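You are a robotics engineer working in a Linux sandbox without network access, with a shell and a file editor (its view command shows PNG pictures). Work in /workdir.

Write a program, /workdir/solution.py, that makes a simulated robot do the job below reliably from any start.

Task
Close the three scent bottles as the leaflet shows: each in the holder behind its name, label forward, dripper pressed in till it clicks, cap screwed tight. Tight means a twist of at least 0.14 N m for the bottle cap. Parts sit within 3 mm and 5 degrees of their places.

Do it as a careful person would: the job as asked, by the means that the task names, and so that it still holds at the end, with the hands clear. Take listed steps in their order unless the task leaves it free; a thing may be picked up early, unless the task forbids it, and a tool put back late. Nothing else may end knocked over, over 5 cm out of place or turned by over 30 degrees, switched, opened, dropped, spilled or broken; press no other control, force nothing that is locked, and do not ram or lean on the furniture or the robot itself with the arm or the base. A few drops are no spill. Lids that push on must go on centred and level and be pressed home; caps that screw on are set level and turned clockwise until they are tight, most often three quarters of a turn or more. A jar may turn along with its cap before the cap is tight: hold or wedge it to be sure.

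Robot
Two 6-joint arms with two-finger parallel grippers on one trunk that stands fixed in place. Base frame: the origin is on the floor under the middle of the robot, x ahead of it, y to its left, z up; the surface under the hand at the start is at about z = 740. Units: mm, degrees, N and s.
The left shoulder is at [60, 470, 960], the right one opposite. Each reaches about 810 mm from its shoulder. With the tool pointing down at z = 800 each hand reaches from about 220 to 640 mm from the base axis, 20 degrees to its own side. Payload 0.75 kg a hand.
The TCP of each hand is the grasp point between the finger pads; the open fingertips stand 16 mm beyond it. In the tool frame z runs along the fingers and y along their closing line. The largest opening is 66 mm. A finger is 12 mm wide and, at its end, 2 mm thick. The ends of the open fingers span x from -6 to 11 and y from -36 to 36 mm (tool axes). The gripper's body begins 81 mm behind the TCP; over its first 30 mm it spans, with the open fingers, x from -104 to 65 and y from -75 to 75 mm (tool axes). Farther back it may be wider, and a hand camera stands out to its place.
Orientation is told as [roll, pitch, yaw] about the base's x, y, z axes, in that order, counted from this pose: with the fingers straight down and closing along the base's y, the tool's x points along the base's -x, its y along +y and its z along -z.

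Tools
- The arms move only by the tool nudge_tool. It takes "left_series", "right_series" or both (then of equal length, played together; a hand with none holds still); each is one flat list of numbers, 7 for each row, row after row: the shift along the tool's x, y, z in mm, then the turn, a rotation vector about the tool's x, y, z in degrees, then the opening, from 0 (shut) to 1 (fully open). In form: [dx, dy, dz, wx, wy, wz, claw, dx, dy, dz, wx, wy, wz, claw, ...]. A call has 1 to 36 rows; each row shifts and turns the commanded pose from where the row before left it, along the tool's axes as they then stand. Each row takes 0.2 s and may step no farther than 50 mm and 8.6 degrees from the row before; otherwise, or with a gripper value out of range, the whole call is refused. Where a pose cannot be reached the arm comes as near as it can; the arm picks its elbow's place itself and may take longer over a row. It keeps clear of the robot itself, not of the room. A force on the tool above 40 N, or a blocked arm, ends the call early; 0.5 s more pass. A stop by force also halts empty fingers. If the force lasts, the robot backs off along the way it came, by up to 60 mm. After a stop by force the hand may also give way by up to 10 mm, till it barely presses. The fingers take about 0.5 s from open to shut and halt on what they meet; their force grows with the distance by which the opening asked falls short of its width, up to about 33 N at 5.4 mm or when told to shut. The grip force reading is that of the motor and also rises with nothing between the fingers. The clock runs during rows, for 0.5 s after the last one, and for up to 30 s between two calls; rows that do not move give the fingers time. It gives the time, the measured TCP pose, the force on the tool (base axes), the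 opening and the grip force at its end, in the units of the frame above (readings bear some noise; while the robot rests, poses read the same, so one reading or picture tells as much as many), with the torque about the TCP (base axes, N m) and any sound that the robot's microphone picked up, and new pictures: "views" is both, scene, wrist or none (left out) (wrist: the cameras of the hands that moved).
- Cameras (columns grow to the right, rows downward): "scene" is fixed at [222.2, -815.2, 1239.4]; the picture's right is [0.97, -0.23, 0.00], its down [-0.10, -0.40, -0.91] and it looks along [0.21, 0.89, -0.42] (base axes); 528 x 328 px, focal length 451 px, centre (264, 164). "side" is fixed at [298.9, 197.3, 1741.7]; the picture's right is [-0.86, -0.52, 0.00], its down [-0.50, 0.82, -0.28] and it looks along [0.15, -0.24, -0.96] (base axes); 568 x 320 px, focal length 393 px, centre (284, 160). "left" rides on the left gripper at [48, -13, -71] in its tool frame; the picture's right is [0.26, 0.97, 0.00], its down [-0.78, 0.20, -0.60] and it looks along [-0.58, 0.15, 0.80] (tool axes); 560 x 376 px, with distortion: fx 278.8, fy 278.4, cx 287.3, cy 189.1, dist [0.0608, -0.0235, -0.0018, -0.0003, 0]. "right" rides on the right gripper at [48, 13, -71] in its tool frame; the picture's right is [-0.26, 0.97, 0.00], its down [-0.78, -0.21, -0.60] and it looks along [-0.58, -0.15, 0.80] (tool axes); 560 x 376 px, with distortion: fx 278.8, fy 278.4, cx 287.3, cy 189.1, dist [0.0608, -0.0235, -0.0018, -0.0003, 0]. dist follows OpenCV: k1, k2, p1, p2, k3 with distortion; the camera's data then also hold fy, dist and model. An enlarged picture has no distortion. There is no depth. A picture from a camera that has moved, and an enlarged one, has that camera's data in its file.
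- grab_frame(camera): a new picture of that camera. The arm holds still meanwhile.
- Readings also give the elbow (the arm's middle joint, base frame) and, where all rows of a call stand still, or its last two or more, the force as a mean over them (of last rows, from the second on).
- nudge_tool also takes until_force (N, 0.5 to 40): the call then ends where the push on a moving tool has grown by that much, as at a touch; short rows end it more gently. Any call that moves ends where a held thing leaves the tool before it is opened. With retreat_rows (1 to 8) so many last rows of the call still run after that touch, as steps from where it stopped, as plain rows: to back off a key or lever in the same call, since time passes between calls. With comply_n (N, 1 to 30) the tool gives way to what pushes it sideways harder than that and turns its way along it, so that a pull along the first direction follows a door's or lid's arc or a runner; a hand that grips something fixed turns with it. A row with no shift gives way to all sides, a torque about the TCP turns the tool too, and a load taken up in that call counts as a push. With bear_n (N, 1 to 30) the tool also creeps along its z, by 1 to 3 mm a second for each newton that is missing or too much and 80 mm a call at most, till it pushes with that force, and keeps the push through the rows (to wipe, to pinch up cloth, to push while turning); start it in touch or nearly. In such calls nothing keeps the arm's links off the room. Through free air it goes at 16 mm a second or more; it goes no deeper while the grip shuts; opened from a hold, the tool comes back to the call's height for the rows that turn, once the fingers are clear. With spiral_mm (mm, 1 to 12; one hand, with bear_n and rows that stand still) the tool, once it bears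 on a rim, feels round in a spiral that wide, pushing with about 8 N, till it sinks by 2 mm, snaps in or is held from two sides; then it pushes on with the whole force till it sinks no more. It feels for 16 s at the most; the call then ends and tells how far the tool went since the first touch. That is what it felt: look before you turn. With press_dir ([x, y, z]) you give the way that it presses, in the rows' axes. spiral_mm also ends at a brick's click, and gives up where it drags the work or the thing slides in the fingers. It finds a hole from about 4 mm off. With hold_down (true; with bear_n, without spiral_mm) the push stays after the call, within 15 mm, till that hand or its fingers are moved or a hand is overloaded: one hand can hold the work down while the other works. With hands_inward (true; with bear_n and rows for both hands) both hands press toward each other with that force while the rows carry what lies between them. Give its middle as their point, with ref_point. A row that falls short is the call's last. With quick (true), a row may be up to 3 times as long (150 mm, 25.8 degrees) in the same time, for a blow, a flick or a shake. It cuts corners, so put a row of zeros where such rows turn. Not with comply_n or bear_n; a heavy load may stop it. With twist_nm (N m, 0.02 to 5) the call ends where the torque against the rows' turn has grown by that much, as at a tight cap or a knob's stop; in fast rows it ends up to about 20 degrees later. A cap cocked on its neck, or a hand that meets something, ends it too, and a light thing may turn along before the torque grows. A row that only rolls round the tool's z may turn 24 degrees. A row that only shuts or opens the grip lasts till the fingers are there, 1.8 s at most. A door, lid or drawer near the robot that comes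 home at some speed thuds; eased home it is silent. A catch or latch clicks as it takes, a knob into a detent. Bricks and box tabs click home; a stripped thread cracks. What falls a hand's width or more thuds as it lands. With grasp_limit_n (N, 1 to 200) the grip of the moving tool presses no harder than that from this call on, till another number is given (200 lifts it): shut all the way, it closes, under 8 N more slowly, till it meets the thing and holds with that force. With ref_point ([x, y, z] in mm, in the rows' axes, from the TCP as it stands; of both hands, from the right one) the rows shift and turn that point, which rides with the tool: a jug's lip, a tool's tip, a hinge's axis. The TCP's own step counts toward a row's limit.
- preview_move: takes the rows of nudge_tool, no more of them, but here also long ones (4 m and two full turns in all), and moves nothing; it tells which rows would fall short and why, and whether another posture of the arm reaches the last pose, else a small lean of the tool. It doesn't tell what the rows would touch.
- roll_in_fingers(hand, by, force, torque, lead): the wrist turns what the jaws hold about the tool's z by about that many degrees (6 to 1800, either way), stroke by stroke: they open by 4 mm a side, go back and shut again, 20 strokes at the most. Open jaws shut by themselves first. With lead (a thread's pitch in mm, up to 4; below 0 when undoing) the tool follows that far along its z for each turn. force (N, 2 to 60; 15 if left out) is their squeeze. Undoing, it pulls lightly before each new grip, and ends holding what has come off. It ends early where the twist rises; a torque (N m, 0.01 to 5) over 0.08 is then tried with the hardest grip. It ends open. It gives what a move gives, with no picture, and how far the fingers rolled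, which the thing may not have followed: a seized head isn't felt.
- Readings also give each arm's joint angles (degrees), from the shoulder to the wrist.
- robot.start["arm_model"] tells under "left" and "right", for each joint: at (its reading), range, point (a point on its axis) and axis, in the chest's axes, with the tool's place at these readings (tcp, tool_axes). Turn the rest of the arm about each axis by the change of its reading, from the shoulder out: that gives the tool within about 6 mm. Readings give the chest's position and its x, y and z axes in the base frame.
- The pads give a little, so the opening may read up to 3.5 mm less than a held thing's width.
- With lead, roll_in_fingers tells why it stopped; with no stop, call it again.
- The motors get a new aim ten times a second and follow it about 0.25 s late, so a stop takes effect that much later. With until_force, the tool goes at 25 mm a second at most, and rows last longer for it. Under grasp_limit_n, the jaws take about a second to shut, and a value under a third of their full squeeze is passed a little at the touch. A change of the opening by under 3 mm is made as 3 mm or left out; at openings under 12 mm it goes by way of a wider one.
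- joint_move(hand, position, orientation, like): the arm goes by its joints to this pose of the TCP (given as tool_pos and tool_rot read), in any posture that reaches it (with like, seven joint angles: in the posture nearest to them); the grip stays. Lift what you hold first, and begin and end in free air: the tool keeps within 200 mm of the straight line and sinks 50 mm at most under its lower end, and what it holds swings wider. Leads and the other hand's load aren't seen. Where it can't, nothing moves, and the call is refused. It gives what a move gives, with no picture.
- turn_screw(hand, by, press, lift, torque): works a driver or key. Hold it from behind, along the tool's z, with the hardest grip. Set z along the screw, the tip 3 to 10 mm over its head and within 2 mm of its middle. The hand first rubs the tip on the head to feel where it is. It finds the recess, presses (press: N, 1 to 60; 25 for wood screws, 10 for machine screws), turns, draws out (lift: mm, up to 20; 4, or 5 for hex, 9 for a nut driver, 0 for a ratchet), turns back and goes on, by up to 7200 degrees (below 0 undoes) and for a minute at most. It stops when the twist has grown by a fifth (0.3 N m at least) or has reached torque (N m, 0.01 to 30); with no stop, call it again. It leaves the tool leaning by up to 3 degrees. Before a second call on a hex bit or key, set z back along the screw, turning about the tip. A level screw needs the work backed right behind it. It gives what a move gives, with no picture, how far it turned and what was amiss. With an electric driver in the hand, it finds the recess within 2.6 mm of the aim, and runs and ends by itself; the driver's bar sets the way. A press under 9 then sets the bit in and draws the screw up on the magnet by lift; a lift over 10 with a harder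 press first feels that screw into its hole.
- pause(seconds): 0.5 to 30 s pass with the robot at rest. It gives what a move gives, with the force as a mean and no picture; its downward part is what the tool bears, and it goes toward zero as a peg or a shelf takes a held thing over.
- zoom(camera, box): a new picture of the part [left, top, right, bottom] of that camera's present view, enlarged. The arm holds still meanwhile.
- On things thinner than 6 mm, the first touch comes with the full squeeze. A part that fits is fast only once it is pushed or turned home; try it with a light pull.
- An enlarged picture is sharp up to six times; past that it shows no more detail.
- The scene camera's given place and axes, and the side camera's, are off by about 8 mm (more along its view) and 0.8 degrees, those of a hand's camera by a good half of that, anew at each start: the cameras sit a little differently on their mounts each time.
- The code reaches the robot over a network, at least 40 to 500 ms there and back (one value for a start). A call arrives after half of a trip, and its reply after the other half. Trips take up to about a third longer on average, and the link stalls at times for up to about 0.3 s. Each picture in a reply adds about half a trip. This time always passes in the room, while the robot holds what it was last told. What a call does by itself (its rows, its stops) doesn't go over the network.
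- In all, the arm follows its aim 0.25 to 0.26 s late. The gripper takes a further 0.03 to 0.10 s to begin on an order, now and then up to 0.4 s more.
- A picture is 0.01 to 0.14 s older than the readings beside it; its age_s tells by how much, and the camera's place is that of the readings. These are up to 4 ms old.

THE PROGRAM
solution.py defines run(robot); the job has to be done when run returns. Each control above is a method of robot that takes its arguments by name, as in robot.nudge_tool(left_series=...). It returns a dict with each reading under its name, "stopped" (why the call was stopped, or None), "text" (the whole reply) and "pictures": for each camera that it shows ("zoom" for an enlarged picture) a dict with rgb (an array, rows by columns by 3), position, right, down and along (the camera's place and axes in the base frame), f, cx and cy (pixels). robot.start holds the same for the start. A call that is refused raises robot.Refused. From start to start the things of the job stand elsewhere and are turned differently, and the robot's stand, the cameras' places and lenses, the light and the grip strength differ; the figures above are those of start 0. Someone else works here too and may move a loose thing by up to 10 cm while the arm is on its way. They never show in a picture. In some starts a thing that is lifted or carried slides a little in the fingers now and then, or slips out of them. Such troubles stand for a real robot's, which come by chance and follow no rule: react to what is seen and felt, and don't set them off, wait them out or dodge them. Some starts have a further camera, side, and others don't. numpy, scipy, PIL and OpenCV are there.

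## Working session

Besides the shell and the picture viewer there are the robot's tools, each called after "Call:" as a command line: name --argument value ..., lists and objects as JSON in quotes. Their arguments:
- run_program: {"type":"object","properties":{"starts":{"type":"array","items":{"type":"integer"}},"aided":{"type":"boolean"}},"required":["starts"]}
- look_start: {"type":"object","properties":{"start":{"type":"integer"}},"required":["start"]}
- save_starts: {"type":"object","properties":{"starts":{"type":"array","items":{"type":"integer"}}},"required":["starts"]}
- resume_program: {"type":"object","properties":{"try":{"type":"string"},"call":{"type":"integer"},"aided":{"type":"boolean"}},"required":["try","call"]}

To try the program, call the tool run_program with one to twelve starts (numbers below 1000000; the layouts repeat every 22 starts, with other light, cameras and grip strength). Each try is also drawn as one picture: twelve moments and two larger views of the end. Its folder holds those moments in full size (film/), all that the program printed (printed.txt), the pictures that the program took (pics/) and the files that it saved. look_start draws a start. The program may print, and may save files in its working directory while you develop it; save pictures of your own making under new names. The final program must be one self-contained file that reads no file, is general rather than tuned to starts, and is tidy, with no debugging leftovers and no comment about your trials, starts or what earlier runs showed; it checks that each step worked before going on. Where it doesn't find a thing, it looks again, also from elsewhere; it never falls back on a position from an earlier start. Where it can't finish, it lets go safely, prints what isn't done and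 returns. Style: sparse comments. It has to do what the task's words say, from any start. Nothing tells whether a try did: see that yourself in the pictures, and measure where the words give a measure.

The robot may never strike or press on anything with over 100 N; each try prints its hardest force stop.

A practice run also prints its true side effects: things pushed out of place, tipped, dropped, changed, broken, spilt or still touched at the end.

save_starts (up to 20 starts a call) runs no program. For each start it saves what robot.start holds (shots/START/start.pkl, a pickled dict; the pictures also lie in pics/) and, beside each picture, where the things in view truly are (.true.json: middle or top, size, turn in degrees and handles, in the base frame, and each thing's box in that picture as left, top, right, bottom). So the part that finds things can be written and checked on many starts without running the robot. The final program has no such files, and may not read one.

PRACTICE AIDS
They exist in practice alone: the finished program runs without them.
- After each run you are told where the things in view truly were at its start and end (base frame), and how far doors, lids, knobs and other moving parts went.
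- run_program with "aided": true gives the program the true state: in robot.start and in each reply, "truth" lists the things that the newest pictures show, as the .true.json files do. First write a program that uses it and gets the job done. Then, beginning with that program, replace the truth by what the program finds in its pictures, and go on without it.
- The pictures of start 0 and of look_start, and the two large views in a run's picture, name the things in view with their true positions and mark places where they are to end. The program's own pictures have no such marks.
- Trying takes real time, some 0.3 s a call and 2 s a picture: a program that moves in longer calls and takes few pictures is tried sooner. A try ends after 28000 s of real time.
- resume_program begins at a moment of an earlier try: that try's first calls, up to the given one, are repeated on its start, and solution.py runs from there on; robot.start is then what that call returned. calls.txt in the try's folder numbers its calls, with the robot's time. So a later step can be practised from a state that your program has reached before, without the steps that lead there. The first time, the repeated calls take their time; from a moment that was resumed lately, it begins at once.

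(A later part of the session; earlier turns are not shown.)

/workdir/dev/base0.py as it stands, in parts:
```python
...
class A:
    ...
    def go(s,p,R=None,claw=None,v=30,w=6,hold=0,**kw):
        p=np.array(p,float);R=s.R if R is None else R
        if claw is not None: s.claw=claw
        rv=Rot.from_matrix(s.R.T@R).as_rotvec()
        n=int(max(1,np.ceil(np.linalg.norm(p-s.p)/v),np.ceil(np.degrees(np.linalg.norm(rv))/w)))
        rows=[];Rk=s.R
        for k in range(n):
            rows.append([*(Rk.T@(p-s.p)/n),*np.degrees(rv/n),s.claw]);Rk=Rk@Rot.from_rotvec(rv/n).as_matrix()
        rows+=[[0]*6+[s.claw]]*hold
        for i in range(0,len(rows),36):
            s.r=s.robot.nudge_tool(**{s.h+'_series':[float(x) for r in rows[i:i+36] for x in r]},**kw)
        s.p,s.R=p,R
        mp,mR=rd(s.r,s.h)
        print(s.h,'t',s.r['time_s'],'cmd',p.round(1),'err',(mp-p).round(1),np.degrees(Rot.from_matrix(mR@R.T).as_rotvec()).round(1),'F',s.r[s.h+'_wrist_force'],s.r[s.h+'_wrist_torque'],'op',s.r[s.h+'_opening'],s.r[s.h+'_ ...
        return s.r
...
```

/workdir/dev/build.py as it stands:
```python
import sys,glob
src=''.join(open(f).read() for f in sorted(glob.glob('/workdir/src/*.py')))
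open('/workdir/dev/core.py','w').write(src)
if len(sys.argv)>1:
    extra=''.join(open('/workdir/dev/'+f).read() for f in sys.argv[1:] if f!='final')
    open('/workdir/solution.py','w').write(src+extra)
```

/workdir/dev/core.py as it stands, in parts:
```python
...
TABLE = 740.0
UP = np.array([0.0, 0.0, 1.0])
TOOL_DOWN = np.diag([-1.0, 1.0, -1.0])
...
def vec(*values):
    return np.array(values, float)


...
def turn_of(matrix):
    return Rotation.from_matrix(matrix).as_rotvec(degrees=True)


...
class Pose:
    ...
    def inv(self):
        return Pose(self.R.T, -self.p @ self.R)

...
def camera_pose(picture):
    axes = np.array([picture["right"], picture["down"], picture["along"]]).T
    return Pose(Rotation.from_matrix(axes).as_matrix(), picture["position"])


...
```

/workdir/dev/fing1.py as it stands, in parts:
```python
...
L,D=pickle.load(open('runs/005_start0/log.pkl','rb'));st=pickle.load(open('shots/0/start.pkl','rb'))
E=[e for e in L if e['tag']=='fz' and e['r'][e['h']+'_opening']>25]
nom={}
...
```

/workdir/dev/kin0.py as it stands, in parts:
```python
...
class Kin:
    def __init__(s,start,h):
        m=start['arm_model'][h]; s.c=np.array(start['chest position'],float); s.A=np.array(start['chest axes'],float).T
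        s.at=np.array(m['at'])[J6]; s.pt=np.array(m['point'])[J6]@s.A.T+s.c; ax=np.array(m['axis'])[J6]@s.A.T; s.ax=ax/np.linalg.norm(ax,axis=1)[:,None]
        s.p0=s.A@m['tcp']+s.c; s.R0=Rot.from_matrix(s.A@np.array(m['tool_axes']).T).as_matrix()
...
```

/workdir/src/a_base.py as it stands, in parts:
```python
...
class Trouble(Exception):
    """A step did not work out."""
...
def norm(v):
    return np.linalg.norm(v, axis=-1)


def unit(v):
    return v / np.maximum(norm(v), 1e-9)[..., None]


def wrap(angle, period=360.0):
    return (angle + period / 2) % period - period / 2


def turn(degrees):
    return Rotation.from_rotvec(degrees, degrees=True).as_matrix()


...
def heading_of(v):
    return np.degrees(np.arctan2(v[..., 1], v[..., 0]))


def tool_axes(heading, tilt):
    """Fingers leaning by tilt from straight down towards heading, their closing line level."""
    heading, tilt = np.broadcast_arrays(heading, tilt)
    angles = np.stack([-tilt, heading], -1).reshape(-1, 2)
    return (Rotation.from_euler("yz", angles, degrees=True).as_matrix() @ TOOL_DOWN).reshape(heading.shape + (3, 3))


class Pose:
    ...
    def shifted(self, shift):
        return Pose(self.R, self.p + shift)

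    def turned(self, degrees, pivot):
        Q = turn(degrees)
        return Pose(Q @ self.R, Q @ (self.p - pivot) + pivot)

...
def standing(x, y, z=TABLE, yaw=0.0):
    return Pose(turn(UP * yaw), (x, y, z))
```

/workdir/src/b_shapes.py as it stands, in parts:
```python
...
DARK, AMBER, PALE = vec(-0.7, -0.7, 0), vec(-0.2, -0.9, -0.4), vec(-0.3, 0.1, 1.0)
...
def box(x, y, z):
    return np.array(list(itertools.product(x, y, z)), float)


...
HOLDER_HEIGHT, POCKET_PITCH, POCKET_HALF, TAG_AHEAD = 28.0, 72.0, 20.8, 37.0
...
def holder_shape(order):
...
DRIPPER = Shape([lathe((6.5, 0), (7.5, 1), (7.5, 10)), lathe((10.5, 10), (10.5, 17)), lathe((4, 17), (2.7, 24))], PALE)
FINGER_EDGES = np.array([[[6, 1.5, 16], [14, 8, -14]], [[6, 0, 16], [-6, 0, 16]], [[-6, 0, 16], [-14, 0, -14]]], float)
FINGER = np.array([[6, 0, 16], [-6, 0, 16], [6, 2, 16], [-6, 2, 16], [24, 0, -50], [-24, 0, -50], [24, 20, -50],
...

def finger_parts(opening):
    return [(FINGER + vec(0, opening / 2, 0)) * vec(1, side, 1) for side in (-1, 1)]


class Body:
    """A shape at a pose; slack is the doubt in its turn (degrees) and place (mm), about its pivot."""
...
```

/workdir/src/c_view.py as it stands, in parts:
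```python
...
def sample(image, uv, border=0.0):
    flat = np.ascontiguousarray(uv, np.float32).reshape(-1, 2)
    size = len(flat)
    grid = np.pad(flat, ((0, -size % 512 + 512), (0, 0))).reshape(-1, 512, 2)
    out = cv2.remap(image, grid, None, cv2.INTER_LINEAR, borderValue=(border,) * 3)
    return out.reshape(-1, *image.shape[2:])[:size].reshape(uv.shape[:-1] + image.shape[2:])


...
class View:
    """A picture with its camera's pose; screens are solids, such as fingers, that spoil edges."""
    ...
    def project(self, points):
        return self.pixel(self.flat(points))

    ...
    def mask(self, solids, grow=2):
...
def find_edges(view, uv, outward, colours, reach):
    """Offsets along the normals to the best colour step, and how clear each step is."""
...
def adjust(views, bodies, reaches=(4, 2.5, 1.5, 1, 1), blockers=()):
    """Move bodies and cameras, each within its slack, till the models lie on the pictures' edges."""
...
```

```bash
cd /workdir; python3 - <<'E'
import sys;sys.path.insert(0,'dev')
from core import *;import pickle
np.set_printoptions(precision=2,suppress=True,linewidth=200)
L,D=pickle.load(open('runs/005_start0/log.pkl','rb'))
for e in L[:28:2]+L[1:6:2]:
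    h=e['h'];T=Pose(Rotation.from_euler('xyz',e['r'][h+'_tool_rot'],degrees=True).as_matrix()@TOOL_DOWN,e['r'][h+'_tool_pos']);c=T.inv()@camera_pose(e['pic']);print(h,e['tag'],c.p,turn_of(c.R),T.p,e['pic']['position'])
for s in range(6):
    st=pickle.load(open(f'shots/{s}/start.pkl','rb'))
    for h in('left','right'):
        m=st['arm_model'][h];T=Pose(Rotation.from_matrix(np.array(m['tool_axes']).T).as_matrix(),np.array(m['tcp'])+st['chest position']);c=T.inv()@camera_pose(st['pictures'][h]);p=st['pictures'][h];print(s,h,c.p,turn_of(c.R),T.p-st[h+'_tool_pos'],p['f'],p['cx'],p['cy'],p['rgb'].shape)
E
sed -e 's/q=k.ik(v.t-Rt@tc,Rt,np.array(e\[.r.\]\[h+._joint angles.\])\[J6\])/q=k.ik(np.array(e["r"][h+"_tool_pos"]),Rot.from_euler("xyz",e["r"][h+"_tool_rot"],degrees=True).as_matrix()@R0,np.array(e["r"][h+"_joint angles"])[J6])/' dev/fit0.py > dev/fit1.py; python3 dev/fit1.py | grep "^all"
```

```text
left f [ 48.41 -12.85 -71.48] [-31.27 -24.05  72.36] [398.5 248.7 890.9] [351.4 236.1 963.3]
left f [ 48.51 -12.92 -71.3 ] [-31.32 -24.08  72.43] [398.3 249.4 891.1] [351.1 236.6 963.3]
left f [ 48.46 -13.06 -71.6 ] [-31.3  -24.02  72.39] [397.3 249.6 890.6] [350.3 236.7 963.2]
left f [ 48.44 -13.04 -71.61] [-31.28 -24.01  72.45] [397.3 250.1 890.8] [350.2 237.1 963.3]
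left f [ 48.47 -12.99 -71.58] [-31.33 -23.99  72.43] [396.8 249.7 891. ] [349.8 237.  963.6]
left f [ 48.62 -12.75 -71.48] [-31.3  -23.97  72.39] [397.1 249.9 891.5] [349.8 237.4 963.9]
left f [ 48.64 -12.69 -71.36] [-31.29 -23.95  72.43] [396.9 249.7 891.9] [349.6 237.3 964.2]
right f [ 48.35  13.84 -70.59] [-25.83 -33.39 100.78] [ 399.7 -201.4  902.5] [ 351.5 -187.6  973.2]
right f [ 48.35  13.56 -70.37] [-25.85 -33.36 100.84] [ 399.8 -200.5  902.8] [ 351.6 -187.1  973.3]
right f [ 48.37  13.53 -70.62] [-25.79 -33.38 100.75] [ 399.9 -200.   902.8] [ 351.7 -186.8  973.6]
right f [ 48.75  13.37 -70.36] [-25.86 -33.4  100.74] [ 400.7 -200.5  902.9] [ 351.9 -187.   973.2]
right f [ 48.95  13.19 -70.34] [-25.89 -33.38 100.8 ] [ 401.  -199.8  902.8] [ 352.  -186.6  973.1]
right f [ 48.83  13.58 -70.58] [-25.76 -33.39 100.8 ] [ 401.2 -199.3  902.8] [ 352.1 -186.3  973.3]
right f [ 48.63  13.48 -70.78] [-25.75 -33.4  100.78] [ 401.1 -199.1  902.6] [ 352.2 -186.2  973.3]
left fz [ 48.51 -12.85 -71.48] [-31.27 -24.05  72.36] [398.5 248.7 890.9] [351.3 236.1 963.3]
left fz [ 48.51 -12.72 -71.3 ] [-31.32 -24.07  72.42] [398.3 249.4 891.1] [351.1 236.8 963.3]
left fz [ 48.56 -13.06 -71.6 ] [-31.3  -24.02  72.39] [397.3 249.6 890.6] [350.2 236.7 963.2]
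0 left [ 48.48 -12.82 -71.62] [-31.29 -24.02  72.39] [ 0.   0.  -0.2] 278.8 287.3 189.1 (376, 560, 3)
0 right [ 48.61  13.53 -70.7 ] [-25.83 -33.37 100.76] [ 0.  -0.1 -0.2] 278.8 287.3 189.1 (376, 560, 3)
1 left [ 47.75 -13.27 -71.28] [-31.17 -23.93  72.46] [0.2 0.  0. ] 278.8 287.3 189.1 (376, 560, 3)
1 right [ 48.56  12.02 -70.52] [-25.66 -33.32 100.82] [0.1 0.1 0.1] 278.8 287.3 189.1 (376, 560, 3)
2 left [ 47.74 -13.1  -71.27] [-31.23 -23.89  72.42] [-0.1 -0.   0.1] 278.8 287.3 189.1 (376, 560, 3)
2 right [ 48.47  11.84 -70.32] [-25.74 -33.25 100.78] [0.1 0.1 0.3] 278.8 287.3 189.1 (376, 560, 3)
3 left [ 48.54 -13.08 -71.66] [-31.17 -24.06  72.45] [-0.2  0.1  0. ] 278.8 287.3 189.1 (376, 560, 3)
3 right [ 48.39  13.55 -70.59] [-25.68 -33.43 100.84] [-0.   0.2 -0.1] 278.8 287.3 189.1 (376, 560, 3)
4 left [ 47.63 -12.17 -71.86] [-31.18 -23.94  72.39] [ 0.   0.1 -0.1] 278.8 287.3 189.1 (376, 560, 3)
4 right [ 47.07  12.45 -70.74] [-25.69 -33.3  100.73] [-0.1  0.1 -0.1] 278.8 287.3 189.1 (376, 560, 3)
5 left [ 48.4  -12.92 -71.29] [-31.14 -24.01  72.38] [ 0.1 -0.1  0. ] 278.8 287.3 189.1 (376, 560, 3)
5 right [ 48.54  13.19 -70.72] [-25.71 -33.41 100.73] [ 0.1  0.2 -0.1] 278.8 287.3 189.1 (376, 560, 3)
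all rms [0.47 0.24 0.41 0.11 0.12 0.09] 
all rms [0.46 0.49 0.59 0.13 0.1  0.1 ] 
```

```bash
cd /workdir; grep "^left t" runs/005_start0/printed.txt | sed -n '14,75p' | sed -e 's/cmd \[450. *120. *//; s/left t//; s/op 66.*//' | cut -c1-110
```

```text
 15.9 908.] err [-1.6 -0.1  0.6] [-0.2  0.4 -0.1] F [-1.7, 1.8, 1.9] [0.08, 0.13, -0.01] 
 16.8 908.] err [-1.6 -0.1  0.6] [-0.2  0.4 -0.1] F [-2.0, 0.9, 1.0] [0.06, 0.1, 0.0] 
 17.7 908.] err [-1.5 -0.1  0.6] [-0.2  0.4 -0.1] F [-2.6, 1.1, 0.8] [0.1, 0.1, -0.03] 
 18.6 908.] err [-1.5 -0.1  0.6] [-0.2  0.4 -0.1] F [-1.6, 0.0, 0.2] [0.1, 0.08, 0.02] 
 19.4 908.] err [-1.4 -0.1  0.6] [-0.2  0.4 -0.1] F [-2.5, 1.1, 0.3] [0.07, 0.07, -0.03] 
 20.3 908.] err [-1.4 -0.1  0.6] [-0.2  0.4 -0.1] F [-0.8, 0.2, 0.5] [0.13, 0.05, 0.0] 
 21.2 908.] err [-1.3 -0.1  0.6] [-0.2  0.4 -0.1] F [-1.3, 1.0, 0.4] [0.05, 0.07, 0.0] 
 22.1 908.] err [-1.3 -0.1  0.6] [-0.2  0.4 -0.1] F [-1.5, 0.6, 0.7] [0.04, 0.06, 0.01] 
 22.9 908.] err [-1.3 -0.1  0.6] [-0.2  0.4 -0.1] F [-0.8, 1.5, 0.2] [0.06, 0.06, -0.03] 
 23.8 908.] err [-1.2 -0.1  0.6] [-0.2  0.4 -0.1] F [-1.4, 0.9, 0.5] [0.05, 0.06, 0.01] 
 24.6 908.] err [-1.2 -0.1  0.6] [-0.2  0.4 -0.1] F [-2.1, 0.8, 1.0] [0.05, 0.03, -0.02] 
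 25.5 907.9] err [-1.2 -0.1  0.7] [-0.2  0.4 -0.1] F [-1.3, 0.6, 0.4] [0.06, 0.05, -0.03] 
 26.4 908.] err [-1.1  0.   0.5] [-0.2  0.4 -0.1] F [-0.4, 0.6, 0.5] [0.06, 0.05, 0.04] 
 27.2 908.] err [-1.1  0.   0.4] [-0.2  0.4 -0.1] F [-0.4, 0.3, -0.1] [0.05, 0.07, -0.03] 
 28.1 908.] err [-1.1  0.   0.4] [-0.2  0.4 -0.1] F [-0.4, 1.1, 0.5] [0.04, 0.02, -0.01] 
 29.0 908.] err [-1.1  0.   0.4] [-0.2  0.4 -0.1] F [-1.2, 0.8, 0.8] [0.04, 0.02, -0.02] 
 29.8 908.] err [-1.1  0.   0.4] [-0.2  0.4 -0.1] F [-0.9, 0.2, 0.7] [0.01, 0.06, -0.02] 
 30.7 908.] err [-1.   0.   0.4] [-0.2  0.4 -0.1] F [-0.2, 1.0, -0.1] [0.01, 0.04, 0.02] 
 31.6 907.9] err [-1.   0.   0.4] [-0.2  0.4 -0.1] F [-1.6, 1.2, 0.1] [0.04, 0.03, 0.0] 
 32.6 907.8] err [-1.   0.   0.5] [-0.2  0.4 -0.1] F [-1.6, 1.1, 1.4] [0.1, 0.18, -0.01] 
 33.4 907.7] err [-1.  -0.1  0.6] [-0.2  0.4 -0.1] F [-1.0, 2.3, 1.4] [0.11, 0.18, -0.02] 
 34.3 907.6] err [-1.  -0.1  0.7] [-0.2  0.4 -0.1] F [-1.1, 1.9, 0.4] [0.05, 0.16, -0.01] 
 35.2 907.5] err [-0.9 -0.2  0.8] [-0.2  0.4 -0.1] F [-1.1, 1.9, 1.0] [0.05, 0.15, 0.01] 
 36.0 907.4] err [-0.6 -0.4  1. ] [-0.3  0.2 -0.1] F [3.5, -2.4, 2.9] [0.21, 0.21, -0.01] 
 36.9 907.5] err [-0.7 -0.4  0.8] [-0.3  0.3 -0.2] F [0.9, 0.0, 1.5] [0.01, 0.04, 0.03] 
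 37.8 907.6] err [-0.7 -0.3  0.6] [-0.3  0.3 -0.2] F [1.0, -0.6, 1.1] [0.03, 0.05, 0.0] 
 38.7 907.7] err [-0.8 -0.3  0.4] [-0.3  0.3 -0.2] F [0.7, -0.7, 1.3] [0.01, 0.05, -0.02] 
 39.6 907.8] err [-0.8 -0.3  0.2] [-0.3  0.2 -0.1] F [-0.7, 1.1, -0.5] [-0.14, -0.06, -0.01] 
 40.4 907.9] err [-0.8 -0.3  0.1] [-0.2  0.3 -0.1] F [-1.0, 1.9, -0.2] [-0.11, -0.06, -0.04] 
 41.3 908.] err [-0.9 -0.3  0. ] [-0.2  0.3 -0.1] F [-0.8, 1.1, -0.2] [-0.11, -0.05, 0.0] 
 42.1 907.6] err [-0.9 -0.4  0.4] [-0.2  0.3 -0.1] F [-1.6, 0.3, 0.3] [-0.08, -0.08, 0.04] 
 43.0 907.2] err [-0.7 -0.3  1. ] [-0.2  0.3 -0.1] F [1.3, -1.0, 2.4] [0.13, 0.1, 0.01] 
 43.9 906.8] err [-0.7 -0.2  1.3] [-0.2  0.3 -0.1] F [2.1, -2.2, 1.7] [0.12, 0.11, 0.0] 
 44.8 906.4] err [-0.8 -0.1  1.5] [-0.2  0.3 -0.1] F [2.3, -1.9, 2.6] [0.13, 0.21, 0.0] 
 45.6 906.] err [-0.9 -0.1  1.8] [-0.2  0.3 -0.1] F [1.4, -1.5, 1.8] [0.15, 0.12, -0.04] 
 46.5 905.6] err [-1.  0.  2.] [-0.2  0.3 -0.1] F [1.9, -3.2, 2.3] [0.2, 0.22, -0.02] 
 47.4 905.2] err [-1.1  0.1  2.2] [-0.1  0.4 -0.1] F [2.9, -2.2, 2.6] [0.18, 0.22, -0.05] 
 48.3 904.8] err [-1.2  0.1  2.5] [-0.1  0.4 -0.1] F [2.3, -0.5, 2.3] [0.17, 0.28, -0.02] 
 49.2 905.2] err [-1.3  0.1  2. ] [-0.1  0.4 -0.1] F [1.4, -1.2, 2.5] [0.16, 0.23, 0.0] 
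 50.0 905.6] err [-1.3  0.1  1.5] [-0.1  0.4 -0.1] F [0.9, -1.1, 2.0] [0.17, 0.24, 0.01] 
 50.9 906.] err [-1.5  0.   0.9] [-0.1  0.4 -0.1] F [1.2, -1.0, 1.6] [0.12, 0.16, -0.02] 
 51.8 906.4] err [-1.5 -0.1  0.5] [-0.1  0.4 -0.2] F [-1.6, 1.9, 0.2] [0.01, 0.03, -0.01] 
 52.6 906.8] err [-1.5 -0.1  0.1] [-0.1  0.4 -0.2] F [-1.4, 1.7, 0.6] [0.01, 0.07, -0.01] 
 53.5 907.2] err [-1.5 -0.2 -0.3] [-0.1  0.4 -0.2] F [-2.5, 3.0, 0.3] [-0.13, -0.09, 0.01] 
 54.3 907.6] err [-1.4 -0.2 -0.6] [-0.1  0.4 -0.2] F [-1.0, 1.2, -0.4] [-0.07, -0.13, 0.0] 
 55.2 908.] err [-1.4 -0.2 -1. ] [-0.1  0.4 -0.2] F [-1.7, 1.4, -1.0] [-0.06, -0.1, -0.02] 
 56.0 907.] err [-1.4 -0.2  0. ] [-0.1  0.4 -0.2] F [-0.5, 1.5, -0.4] [-0.05, -0.07, -0.05] 
 56.9 906.] err [-1.3 -0.2  1. ] [-0.1  0.4 -0.1] F [-0.4, -0.1, 0.4] [0.06, 0.05, 0.0] 
 57.7 905.] err [-1.1 -0.3  2.1] [-0.2  0.3 -0.1] F [0.2, 1.1, 2.3] [0.18, 0.2, -0.04] 
 58.6 904.] err [-0.9 -0.6  3.2] [-0.3  0.2 -0.1] F [1.6, -1.2, 3.4] [0.15, 0.19, 0.0] 
 59.5 903.] err [-0.6 -0.8  4.2] [-0.4  0.1 -0.1] F [1.7, -0.7, 2.9] [0.19, 0.26, -0.04] 
 60.4 902.] err [-0.7 -0.8  5. ] [-0.4  0.1 -0.1] F [0.8, -0.9, 3.5] [0.22, 0.22, -0.03] 
 61.2 901.] err [ 0.  -1.7  6.6] [-0.6 -0.1 -0.1] F [2.7, -2.6, 4.6] [0.19, 0.2, -0.03] 
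 62.1 900.] err [ 0.1 -1.7  7.4] [-0.7 -0.2 -0.1] F [2.1, -1.8, 5.0] [0.19, 0.2, -0.02] 
 62.9 901.] err [ 0.  -1.6  6.1] [-0.7 -0.2 -0.1] F [-1.6, 1.1, 2.1] [0.06, -0.02, 0.02] 
 63.8 902.] err [ 0.  -1.4  4.8] [-0.6 -0.1 -0.1] F [-1.8, 1.9, 2.6] [0.02, -0.02, 0.0] 
 64.7 903.] err [-0.1 -1.3  3.6] [-0.6 -0.1 -0.1] F [-0.5, 1.0, 1.7] [-0.18, -0.07, 0.06] 
 65.5 904.] err [-0.3 -1.1  2.3] [-0.5 -0.1 -0.1] F [-0.7, 1.5, 1.0] [-0.2, -0.17, 0.05] 
 66.4 905.] err [-0.6 -0.8  0.9] [-0.4  0.1 -0.1] F [-3.5, 3.0, -0.3] [-0.19, -0.19, 0.03] 
 67.2 906.] err [-1.1 -0.4 -0.5] [-0.3  0.2 -0.1] F [-4.3, 3.7, -1.1] [-0.18, -0.2, 0.01] 
 68.1 907.] err [-1.4 -0.3 -1.4] [-0.2  0.3 -0.1] F [-2.3, 1.4, -0.7] [-0.16, -0.21, 0.01] 
 69.0 908.] err [-1.7  0.  -2.6] [-0.1  0.5 -0.1] F [-2.9, 1.6, -1.4] [-0.19, -0.22, 0.01] 
```

```bash
cd /workdir
python3 - <<'E'
import re
s=open('/workdir/src/b_shapes.py').read()
a=s.index('FINGER_EDGES');b=s.index('def finger_parts')
s=s[:a]+'''FINGER_EDGES = np.array([[[8.5, 1.7, 16], [14.9, 14.3, -14]], [[8.5, 0, 16], [-1.5, 0, 16]],
                         [[-1.5, 0, 16], [-11.2, 2.5, -14]]])
FINGER = np.array([[8.5, 0, 16], [-1.5, 0, 16], [8.5, 1.7, 16], [-1.5, 1.7, 16], [14.9, 14.3, -14], [-11.2, 14.3, -14],
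                   [22.5, 3.5, -50], [-23, 5.5, -50], [22.5, 26, -50], [-23, 26, -50]])


'''+s[b:]
open('/workdir/src/b_shapes.py','w').write(s)
E
cat > src/d_arm.py <<'E'
# ---------------------------------------------------------------- arms

JOINTS = [0, 1, 3, 4, 5, 6]
STIFFNESS = np.radians(vec(43, 265, 227, 10, 37, 10))
WRIST_TO_TCP, UPPER_ARM, FOREARM, MAX_OPENING = 200.0, 305.8, 300.0, 66.0
ERROR_SLACK = np.r_[[2.5] * 6, 0.1, 0.15, 0.3, 0.7, 0.7, 0.3, [5.0] * 3, [0.6] * 3, [8.0] * 3, [0.8] * 3]


class Arm:
    """One arm. Poses are true ones; error holds what calibration found between them and the readings."""

    def __init__(self, robot, side):
        self.robot, self.side, self.sign = robot, side, 1 if side == "left" else -1
        start = robot.start
        model = start["arm_model"][side]
        chest = Pose(np.array(start["chest axes"]).T, start["chest position"])
        self.zero = np.array(model["at"])[JOINTS]
        self.pivots = chest(np.array(model["point"])[JOINTS])
        self.axes = unit(np.array(model["axis"])[JOINTS] @ chest.R.T)
        self.crosses = np.array([np.cross(np.eye(3), axis) for axis in self.axes])
        self.home = chest @ Pose(Rotation.from_matrix(np.array(model["tool_axes"]).T).as_matrix(), model["tcp"])
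        self.mount = self.home.inv() @ camera_pose(start["pictures"][side])
        self.set_error(np.zeros(len(ERROR_SLACK)))
        self.lag = {1: vec(0.2, 0.6, 0.45, 0.25, 0.3, 0.35), -1: -vec(0.2, 1.7, 0.45, 0.25, 0.3, 0.35)}
        self.q = self.zero.copy()
        self.read(start)
        self.command, self.aim = self.q.copy(), self.chain(self.q)[0]
        self.claw, self.lost_aim = min(self.opening / MAX_OPENING, 1.0), False
        self.held = None

    # kinematics

    def set_error(self, error):
        self.error = error
        self.base = Pose().turned(error[9:12], self.pivots[1]).shifted(error[12:15])
        self.camera = Pose(turn(error[15:18]) @ self.mount.R, self.mount.p + error[18:21])
        self.shoulder = self.base(self.pivots[1])

    def chain(self, q):
        """The tool's pose as the readings have it, with each joint's pivot and axis."""
        angle = np.radians(q - self.zero)[:, None, None]
        turns = np.eye(3) + np.sin(angle) * self.crosses + (1 - np.cos(angle)) * (self.crosses @ self.crosses)
        R, p = np.eye(3), np.zeros(3)
        pivots, axes = np.empty((6, 3)), np.empty((6, 3))
        for j in range(6):
            pivots[j], axes[j] = R @ self.pivots[j] + p, R @ self.axes[j]
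            R = R @ turns[j]
            p = pivots[j] - R @ self.pivots[j]
        return Pose(R @ self.home.R, R @ self.home.p + p), pivots, axes

    def jacobian(self, q):
        tool, pivots, axes = self.chain(q)
        return np.vstack([np.cross(axes, tool.p - pivots).T, axes.T])

    def weight_torques(self, q):
        tool, pivots, axes = self.chain(q)
        centres = np.array([(pivots[1] + 2 * pivots[2]) / 3, (pivots[2] + pivots[4]) / 2, (pivots[4] + tool.p) / 2])
        return vec(*[np.cross((centres[k:] - pivots[j]).sum(0), -0.008 * UP) @ axes[j]
                     for k, j in enumerate((1, 2, 4))])

    def forward(self, q, torques=None):
        true = q + self.error[:6]
        true[[1, 2, 4]] += self.error[6:9] * (self.weight_torques(q) if torques is None else torques)
        return self.base @ self.chain(true)[0] @ Pose(p=self.error[21:24])

    def solve(self, pose, q, forward=None):
        q = np.array(q, float)
        for _ in range(25):
            now = (forward or self.forward)(q)
            miss = np.r_[(pose.p - now.p) / 200, np.radians(turn_of(pose.R @ now.R.T))]
            if np.abs(miss).max() < 3e-5:
                return q
            J = self.jacobian(q) / vec(200, 200, 200, 1, 1, 1)[:, None]
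            step = np.degrees(np.linalg.solve(J.T @ J + 1e-5 * np.eye(6), J.T @ miss))
            q += step * min(1, 15 / np.abs(step).max())
        raise Trouble(f"the {self.side} arm cannot reach {pose.p.round()}")

    def room(self, p, R):
        """How far (mm or degrees) tool poses lie inside the arm's comfortable range; negative outside."""
        along = R[..., 2]
        wrist = p - WRIST_TO_TCP * along - self.shoulder
        span = norm(wrist)
        azimuth = np.radians(heading_of(wrist))
        bend = np.arccos(np.clip((span ** 2 + FOREARM ** 2 - UPPER_ARM ** 2) / (2 * span * FOREARM), -1, 1))
        slope = np.arcsin(wrist[..., 2] / span) - bend
        out = np.stack([np.cos(azimuth), np.sin(azimuth), 0 * azimuth], -1)
        forearm = np.cos(slope)[..., None] * out + np.sin(slope)[..., None] * UP
        under = np.sin(slope)[..., None] * out - np.cos(slope)[..., None] * UP
        pitch = np.degrees(np.arccos(np.clip((along * forearm).sum(-1), -1, 1)))
        roll = np.degrees(np.arctan2((along * np.cross(UP, out)).sum(-1), (along * under).sum(-1)))
        spin = np.degrees(np.arccos(np.clip((R[..., 1] * unit(np.cross(forearm, along))).sum(-1), -1, 1)))
        return np.min([590 - span, 2 * (pitch - 20), 2 * (112 - pitch), 115 - np.abs(roll), 160 - spin, span - 250], 0)

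    # readings and rows

    def read(self, reply):
        self.reply = reply
        angles = reply[self.side + "_tool_rot"]
        told = Pose(Rotation.from_euler("xyz", angles, degrees=True).as_matrix() @ TOOL_DOWN, reply[self.side + "_tool_pos"])
        q = np.array(reply[self.side + "_joint angles"])[JOINTS]
        J = self.jacobian(q) / vec(1, 1, 1, 0.004, 0.004, 0.004)[:, None]
        now = self.chain(q)[0]
        miss = np.r_[told.p - now.p, np.radians(turn_of(told.R @ now.R.T)) / 0.004]
        self.q = q + np.degrees(np.linalg.solve(J.T @ J + 4e3 * np.eye(6), J.T @ miss))
        self.opening, self.grip = reply[self.side + "_opening"], reply[self.side + "_finger_force"]
        self.force = np.array(reply[self.side + "_wrist_force"], float)
        self.torque = np.array(reply[self.side + "_wrist_torque"], float)

    @property
    def pose(self):
        return self.forward(self.q)

    @property
    def attitude(self):
        """Heading and tilt of the tool."""
        R = self.pose.R
        heading = float(heading_of(np.cross(R[:, 1], UP)))
        return heading, float(np.degrees(np.arctan2(R[:, 2] @ turn(UP * heading)[:, 0], -R[2, 2])))

    def send(self, commands, still=0, **options):
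        """Play joint commands as rows, one or more for each. Returns why the call stopped, or None."""
        rows, aims = [], []
        aim = self.aim
        for command in commands:
            target = self.chain(command)[0]
            shift, twist = target.p - aim.p, turn_of(aim.R.T @ target.R)
            n = int(max(norm(shift) / 45, norm(twist) / 8)) + 1
            for _ in range(n):
                rows.append([*(aim.R.T @ shift / n), *(twist / n), self.claw])
                aim = Pose(aim.R @ turn(twist / n), aim.p + shift / n)
                aims.append((aim, command))
        rows += [[0] * 6 + [self.claw]] * still
        aims += [(aim, commands[-1] if len(commands) else self.command)] * still
        for i in range(0, len(rows), 36):
            series = [float(x) for row in rows[i:i + 36] for x in row]
            self.read(self.robot.nudge_tool(**{self.side + "_series": series}, **options))
            self.aim, self.command = aims[min(i + 36, len(rows)) - 1]
            if self.reply["stopped"]:
                self.command, self.aim, self.lost_aim = self.q.copy(), self.chain(self.q)[0], True
                return self.reply["stopped"]
        return None

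    def regain_aim(self):
        """In free air, after a stop: make the commanded pose a known one again."""
        if self.lost_aim:
            aim = self.chain(self.q)[0]
            angles = Rotation.from_matrix(aim.R @ TOOL_DOWN).as_euler("xyz", degrees=True)
            try:
                reply = self.robot.joint_move(hand=self.side, position=aim.p.tolist(), orientation=angles.tolist(),
                                              like=list(self.reply[self.side + "_joint angles"]))
            except self.robot.Refused:
                return
            self.command, self.aim, self.lost_aim = self.q.copy(), aim, False
            self.read(reply)

    def edge(self, way):
        return np.where(way > 0, self.lag[1], self.lag[-1])

    def give(self, q, force=(0, 0, 0), torque=(0, 0, 0)):
        """The joint offsets that make the tool exert this force and torque."""
        return self.jacobian(q).T @ np.r_[np.array(force) / 1000, torque] / STIFFNESS

    def follow(self, poses, force=(0, 0, 0), learn=True, **options):
        """Go through the poses, a row each, leading every joint by its friction lag."""
        path = [self.q]
        for pose in poses:
            path.append(self.solve(pose, path[-1]))
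        lead = np.clip(self.command - self.q, self.lag[-1], self.lag[1])
        commands = []
        for before, q in zip(path, path[1:]):
            lead = lead + (self.edge(q - before) - lead) * np.clip(np.abs(q - before) / 0.06, 0, 1)
            commands.append(q + lead + self.give(q, force))
        stopped = self.send(commands, **options)
        if learn and not stopped and len(path) > 3:
            way = np.sign(path[-1] - path[-2])
            self.learn(way, (way * (path[-1] - path[-4]) > 0.3) & (way * (path[-1] - path[0]) > 1), 0.4)
        return stopped

    def learn(self, way, moved, rate):
        for j in np.flatnonzero(moved):
            lag = self.lag[int(way[j])]
            lag[j] += rate * (way[j] * np.clip(way[j] * (self.command[j] - self.q[j]), -0.3, 3.5) - lag[j])

    def miss(self, target, point=(0, 0, 0)):
        now, point = self.pose, np.array(point, float)
        return target(point) - now(point), turn_of(target.R @ now.R.T)

    def correct(self, target, force=(0, 0, 0), learn=True):
        """One step of feedback towards a pose close by."""
        goal, before = self.solve(target, self.q), self.q
        way = np.where(goal > before, 1, -1)
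        off = np.abs(goal - before) > vec(0.02, 0.02, 0.03, 0.08, 0.06, 0.2)
        push = self.give(goal, force)
        rest = before + np.clip(self.command - before - push, 0.6 * self.lag[-1], 0.6 * self.lag[1])
        stopped = self.send([np.where(off, goal + self.edge(way), rest) + push])
        if learn and not stopped:
            moved = way * (self.q - before) > 0.3 * np.minimum(np.abs(goal - before), 0.15)
            self.learn(way, off & moved, 0.5)
            for j in np.flatnonzero(off & ~moved):
                self.lag[way[j]][j] = way[j] * min(way[j] * self.lag[way[j]][j] + 0.08, 3.5)
        return stopped

    def settle(self, target, within=0.6, degrees=0.6, point=(0, 0, 0), tries=10):
        for attempt in range(tries):
            shift, twist = self.miss(target, point)
            allowed = 1 + attempt / tries
            if norm(shift) < within * allowed and norm(twist) < degrees * allowed:
                return True
            self.check(self.correct(target))
        return False

    def check(self, stopped):
        if stopped:
            raise Trouble(f"the {self.side} arm was stopped: {stopped}")

    def line(self, target, speed=30.0, start=None):
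        """Poses on the straight way to a target, easing in and out."""
        start = start or self.pose
        shift, twist = target.p - start.p, turn_of(target.R @ start.R.T)
        n = int(1.5 * max(norm(shift) / speed, 4 * norm(twist) / speed)) + 2
        return [Pose(turn(twist * s) @ start.R, start.p + shift * s)
                for s in 0.5 - 0.5 * np.cos(np.linspace(0, np.pi, n + 1)[1:])]

    def move(self, target, speed=30.0):
        self.check(self.follow(self.line(target, speed)))

    def sweep(self, p, heading, tilt, speed=35.0):
        """Go straight to a place; the heading turns the way that the wrist allows."""
        start, (heading0, tilt0) = self.pose.p, self.attitude
        middle = heading_of((start + p) / 2 - self.shoulder)
        heading0 = middle + wrap(heading0 - heading_of(start - self.shoulder)) + wrap(heading_of(start - self.shoulder) - middle)
        heading = middle + wrap(heading - heading_of(p - self.shoulder)) + wrap(heading_of(p - self.shoulder) - middle)
        n = int(1.5 * max(norm(p - start) / speed, 5 * abs(heading - heading0) / speed, 5 * abs(tilt - tilt0) / speed)) + 2
        poses = []
        for s in 0.5 - 0.5 * np.cos(np.linspace(0, np.pi, n + 1)[1:]):
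            pose = Pose(tool_axes(heading0 + s * (heading - heading0), tilt0 + s * (tilt - tilt0)), start + s * (p - start))
            poses.append(self.pulled_in(pose, 597))
        self.check(self.follow(poses))

    def pulled_in(self, pose, span):
        """The pose, drawn level towards the shoulder as far as needed to bring the wrist within a span."""
        wrist = pose.p - WRIST_TO_TCP * pose.R[:, 2] - self.shoulder
        excess = norm(wrist[:2]) - np.sqrt(max(span ** 2 - wrist[2] ** 2, 1))
        return pose.shifted(-max(excess, 0) * unit(wrist * vec(1, 1, 0)))

    def set_opening(self, millimetres, **options):
        self.claw = float(np.clip(millimetres / MAX_OPENING, 0, 1))
        return self.send([], still=2, **options)

    # pictures

    def finger_solids(self):
        pose = self.pose
        return [pose(part) for part in finger_parts(self.opening)]

    def snap(self, region=None):
        """A picture of the hand's camera; enlarged to the given points, if any."""
        self.read(self.robot.pause(seconds=0.5))
        pose = self.pose @ self.camera
        if region is None:
            picture = self.robot.grab_frame(camera=self.side)["pictures"][self.side]
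        else:
            whole = View(self.robot.start["pictures"][self.side], pose)
            uv = np.clip(whole.project(region), 0, whole.size)
            half = np.maximum((uv.max(0) - uv.min(0)) / 2, whole.size / 10)
            centre = np.clip((uv.max(0) + uv.min(0)) / 2, half, whole.size - half)
            frame = [int(round(x)) for x in (*(centre - half), *(centre + half))]
            picture = self.robot.zoom(camera=self.side, box=frame)["pictures"]["zoom"]
        view = View(picture, pose, screens=self.finger_solids())
        view.arm, view.q, view.opening = self, self.q, self.opening
        return view


E
cat > src/e_calib.py <<'E'
# ---------------------------------------------------------------- calibration on the holder

def plane_grid(x, y, z, step):
    X, Y = np.meshgrid(np.arange(x[0], x[1], step), np.arange(y[0], y[1], step), indexing="ij")
    return np.stack([X, Y, np.full(X.shape, float(z))], -1)


def tag_masks(image):
    r, g, b = np.moveaxis(image / (image.sum(-1, keepdims=True) + 30), -1, 0)
    return [(g - r > 0.04) & (g - b > 0.04), (b - r > 0.08) & (b - g > 0.01), (r - g > 0.2) & (g - b < 0.09)]


def spot_holder(view, orders, x=(350, 700), y=(-330, 280), yaws=range(-20, 21, 4)):
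    """Search for the row of three name tags. Returns score, colour order, pose and apparent scale."""
    grid = plane_grid(x, y, TABLE + HOLDER_HEIGHT, 2.0)
    masks = [mask.astype(np.float32) for mask in tag_masks(sample(view.image, view.project(grid)))]
    dx, dy = np.meshgrid(np.arange(-20, 21) * 2.0, np.arange(-24, 25) * 2.0, indexing="ij")
    best = (0.0, None, None, 1.0)
    for yaw, scale in itertools.product(yaws, (0.9, 1.0, 1.1)):
        R = turn(UP * yaw)
        across, along = np.abs(dx * R[0, 0] + dy * R[1, 0]) / scale, np.abs(dx * R[0, 1] + dy * R[1, 1]) / scale
        inside, near = (across < 11) & (along < 33), (across < 18) & (along < 40)
        kernel = (np.where(inside, 1, -1.0 * near) / inside.sum()).astype(np.float32)
        fits = [np.clip(cv2.filter2D(mask, -1, kernel, borderType=cv2.BORDER_CONSTANT), -0.2, 1) for mask in masks]
        pitch = np.round(R[:2, 1] * POCKET_PITCH * scale / 2).astype(int)
        for order in orders:
            score = sum(np.roll(fits[scent], pitch * (slot - 1), (0, 1)) for slot, scent in enumerate(order))
            if score.max() > best[0]:
                tag = grid[np.unravel_index(score.argmax(), score.shape)]
                best = (float(score.max()), order, Pose(R, tag + R @ vec(TAG_AHEAD, 0, -HOLDER_HEIGHT)), scale)
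    return best


def fit_fingers(views):
    """Where the open fingertips are in the camera's own axes, from pictures with changing background."""
    arm, opening = views[0].arm, views[0].opening
    view = View(arm.robot.start["pictures"][arm.side], arm.mount)
    view.image = np.mean([v.image for v in views], 0)
    share = np.linspace(0.12, 0.88, 12)[:, None]
    lines = [(edge + vec(0, opening / 2, 0)) * vec(1, side, 1) for side in (-1, 1) for edge in FINGER_EDGES]
    points = np.vstack([a + share * (b - a) for a, b in lines])
    ahead = points + np.repeat([unit(b - a) for a, b in lines], len(share), 0)
    inside = np.repeat([vec(2, side * (opening / 2 + 2), 0) for side in (-1, 1)], 3 * len(share), 0)

    def outward():
        normal = unit(view.project(ahead) - view.project(points))[:, ::-1] * vec(1, -1)
        return normal * np.sign(((view.project(points) - view.project(inside)) * normal).sum(1))[:, None]

    def place(x):
        view.pose = Pose(turn(x[:3]) @ arm.mount.R, arm.mount.p + x[3:])

    grey = cv2.GaussianBlur(np.log(view.image[..., 0] + 20), (0, 0), 1.5)
    shifts = box(np.arange(-20, 21, 1.5), np.arange(-14, 15, 1.0), np.arange(-22, 23, 1.5))
    uv, normal = view.project(points[::2] - shifts[:, None]), outward()[::2]
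    contrast = np.minimum(sample(grey, uv + 3 * normal) - sample(grey, uv - 3 * normal), 0.6).mean(1)
    x = np.r_[0, 0, 0, shifts[contrast.argmax()]]
    for reach in (6, 4, 3, 2):
        place(x)
        uv, normal = view.project(points), outward()
        offset, clear = find_edges(view, uv, normal, np.tile(DARK, (len(uv), 1)), reach)

        def residual(x):
            place(x)
            return np.r_[(((view.project(points) - uv) * normal).sum(1) - offset) * clear, 1.5 * x[:3]]

        x = least_squares(residual, x, loss="soft_l1", f_scale=0.3).x
    place(x)
    tips = np.array([[3.5, -opening / 2, 16], [3.5, opening / 2, 16]])
    return tips, view.pose.inv()(tips), view.pose


def locate_camera(view, holder, order):
    """Correct a view's pose by the holder in it. Returns whether the holder was seen well."""
    x, y = holder.pose.p[:2]
    score, _, seen, scale = spot_holder(view, [order], (x - 140, x + 70), (y - 200, y + 200),
                                        holder.pose.yaw + np.arange(-9, 10, 3))
    if score < 0.9:
        return False
    top = UP * HOLDER_HEIGHT
    local = seen.inv() @ view.pose
    placed = holder.pose @ Pose(local.R, top + (local.p - top) / scale)
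    view.screens = [(placed @ view.pose.inv())(solid) for solid in view.screens]
    view.pose = placed
    for reaches in ((6, 5, 4), (3, 2, 1.5, 1, 1)):
        before, view.slack = view.pose, vec(5, 5, 5, 20, 20, 20)
        adjust([view], [holder], reaches)
        view.screens = [(view.pose @ before.inv())(solid) for solid in view.screens]
    view.slack = np.zeros(6)
    return holder.match > 0.6 and holder.seen > 110


def calibrate(arms, sights, fingers, holder):
    """Fit both arms' errors, and the holder's place, to camera poses measured against the holder."""
    n = len(ERROR_SLACK)
    centre = UP * HOLDER_HEIGHT
    torques = [view.arm.weight_torques(view.q) for view, _ in sights]

    def residual(x):
        placed = standing(x[0], x[1], TABLE, x[2]).inv()
        out = []
        for k, arm in enumerate(arms):
            arm.set_error(x[3 + k * n:3 + (k + 1) * n])
            tips, measured, _ = fingers[arm.side]
            out += [arm.error / ERROR_SLACK, (arm.camera.inv()(tips) - measured).ravel() / 0.2]
        for (view, measured), torque in zip(sights, torques):
            camera = placed @ view.arm.forward(view.q, torque) @ view.arm.camera
            out += [(camera.inv()(centre) - measured.inv()(centre)) / 0.4, turn_of(camera.R @ measured.R.T) / 0.12]
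        return np.concatenate(out)

    x = np.r_[holder.pose.p[:2], holder.pose.yaw, np.concatenate([arm.error for arm in arms])]
    x = least_squares(residual, x, loss="soft_l1", f_scale=2.0, x_scale=np.r_[5, 5, 1, ERROR_SLACK, ERROR_SLACK],
                      ftol=1e-4, max_nfev=25).x
    misses = residual(x)[-6 * len(sights):].reshape(-1, 6)
    holder.pose = standing(x[0], x[1], TABLE, x[2])
    return np.sqrt((misses ** 2).mean(1))


E
cat > src/f_cell.py <<'E'
# ---------------------------------------------------------------- the work place

CALIBRATION_VIEWS = ((0, 8, 935), (25, 25, 920), (-20, 38, 905), (-45, 30, 910), (-45, 8, 950), (-70, 42, 905),
                     (-90, 25, 925), (-105, 10, 960))


class Cell:
    def __init__(self, robot):
        self.robot = robot
        self.arms = [Arm(robot, "left"), Arm(robot, "right")]
        self.holder, self.order = None, None
        self.views = []

    def other(self, arm):
        return self.arms[arm is self.arms[0]]

    def park(self, arm):
        arm.sweep(vec(340, 380 * arm.sign, 990), -20 * arm.sign, 5, 45)

    def aimed(self, arm, target, heading, tilt, height):
        """The reachable tool pose at this height that comes nearest to showing the target between the fingers."""
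        R = tool_axes(heading, tilt)
        sight = R @ unit(vec(0, 0, 22) - arm.camera.p)
        camera = R @ arm.camera.p + UP * height
        p = target + sight * (camera[2] - target[2]) / sight[2] - R @ arm.camera.p
        return arm.pulled_in(Pose(R, p), 575)

    def find_holder(self):
        orders = list(itertools.permutations(range(3)))
        found = [spot_holder(View(picture), orders) for picture in self.robot.start["pictures"].values()]
        for arm, y in itertools.product(self.arms, (40, 160, -60)):
            if max(f[0] for f in found) > 1.6:
                break
            self.park(self.other(arm))
            arm.sweep(vec(370, y * arm.sign, 990), -10 * arm.sign, 15)
            found.append(spot_holder(arm.snap(), orders))
        score, self.order, pose, _ = max(found, key=lambda f: f[0])
        if score < 1.2:
            raise Trouble("the holder was not found")
        self.holder = Body(holder_shape(self.order), pose)

    def calibrate(self):
        sights, fingers = [], {}
        target = self.holder.pose(vec(-20, 0, HOLDER_HEIGHT))
        for arm in self.arms:
            self.park(self.other(arm))
            arm.set_opening(MAX_OPENING)
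            views = []
            for heading, tilt, height in CALIBRATION_VIEWS:
                pose = self.aimed(arm, target, heading * arm.sign, tilt, height)
                if arm.room(pose.p, pose.R) > 0:
                    arm.sweep(pose.p, heading * arm.sign, tilt)
                    views.append(arm.snap())
            fingers[arm.side] = fit_fingers(views)
            for view in views:
                view.pose = arm.forward(view.q) @ fingers[arm.side][2]
                if locate_camera(view, self.holder, self.order):
                    sights.append((view, self.holder.pose.inv() @ view.pose))
            if sum(view.arm is arm for view, _ in sights) < 4:
                raise Trouble(f"the {arm.side} camera did not see the holder well enough")
            self.views += views
        misses = calibrate(self.arms, sights, fingers, self.holder)
        note("calibration", misses, self.holder.pose.p, self.holder.pose.yaw, *[arm.error for arm in self.arms])
        for view in self.views:
            tool = view.arm.forward(view.q)
            view.pose, view.screens = tool @ view.arm.camera, [tool(part) for part in finger_parts(view.opening)]


E
cat > dev/dbg.py <<'E'
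import pickle, time, traceback
np.set_printoptions(precision=2, suppress=True, linewidth=220)
REC = []
CLOCK = [0.0, 0]
def note(*a):
    print(f"[{CLOCK[0]:.0f}s #{CLOCK[1]}]", *[round(float(x), 2) if isinstance(x, (float, np.floating)) else x for x in a])
class Tap:
    def __init__(s, robot):
        s._r = robot; s.start = robot.start; s.Refused = robot.Refused; s.truth = robot.start.get('truth')
    def __getattr__(s, name):
        f = getattr(s._r, name)
        def call(**kw):
            r = f(**kw); CLOCK[1] += 1
            if 'time_s' in r: CLOCK[0] = r['time_s']
            if r.get('truth'): s.truth = r['truth']
            REC.append((name, kw, {k: v for k, v in r.items() if k != 'pictures'}, {c: {k: v for k, v in p.items() if k != 'rgb'} for c, p in (r.get('pictures') or {}).items()}))
            known = ('time_s', 'left_', 'right_', 'chest', 'left joints', 'right joints', 'taken')
            extra = [l for l in r['text'].split('\n') if not l.startswith(known)]
            if extra and name not in ('zoom', 'grab_frame'): note('TEXT', name, extra)
            return r
        return call
def save(**kw):
    pickle.dump(dict(rec=REC, **kw), open('log.pkl', 'wb'))
E
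cat > dev/t1.py <<'E'
def run(robot):
    robot=Tap(robot);c=Cell(robot);out={}
    try:
        t=time.process_time();c.find_holder();note(c.order,c.holder.pose.p,c.holder.pose.yaw,time.process_time()-t)
        c.calibrate();note(time.process_time()-t)
        for arm,slot in((c.arms[1],1),(c.arms[0],0)):
            c.park(c.other(arm))
            p=c.holder.pose(vec(0,(1-slot)*72,0))
            for h,th,dz in((-45,35,190),(-10,40,200),(-60,38,185)):
                T=Pose(tool_axes(h*arm.sign,th),p+UP*dz)
                arm.sweep(T.p,h*arm.sign,th);note('sweep',*arm.miss(T))
                for i in range(6): arm.correct(T);note('  corr',*arm.miss(T))
                for i in range(6):
                    T=T.shifted(-2*UP);arm.correct(T);note('  step',*arm.miss(T))
                for i in range(2):
                    T=T.shifted(-15*UP);arm.move(T,5);note('  move',*arm.miss(T))
                note(arm.lag)
    except Exception: traceback.print_exc(file=__import__('sys').stdout)
    save(views=[(v.arm.side,v.q,v.pose.R,v.pose.p) for v in c.views],err=[a.error for a in c.arms])
E
python3 dev/build.py dbg.py t1.py
```

```text
(no output)
```

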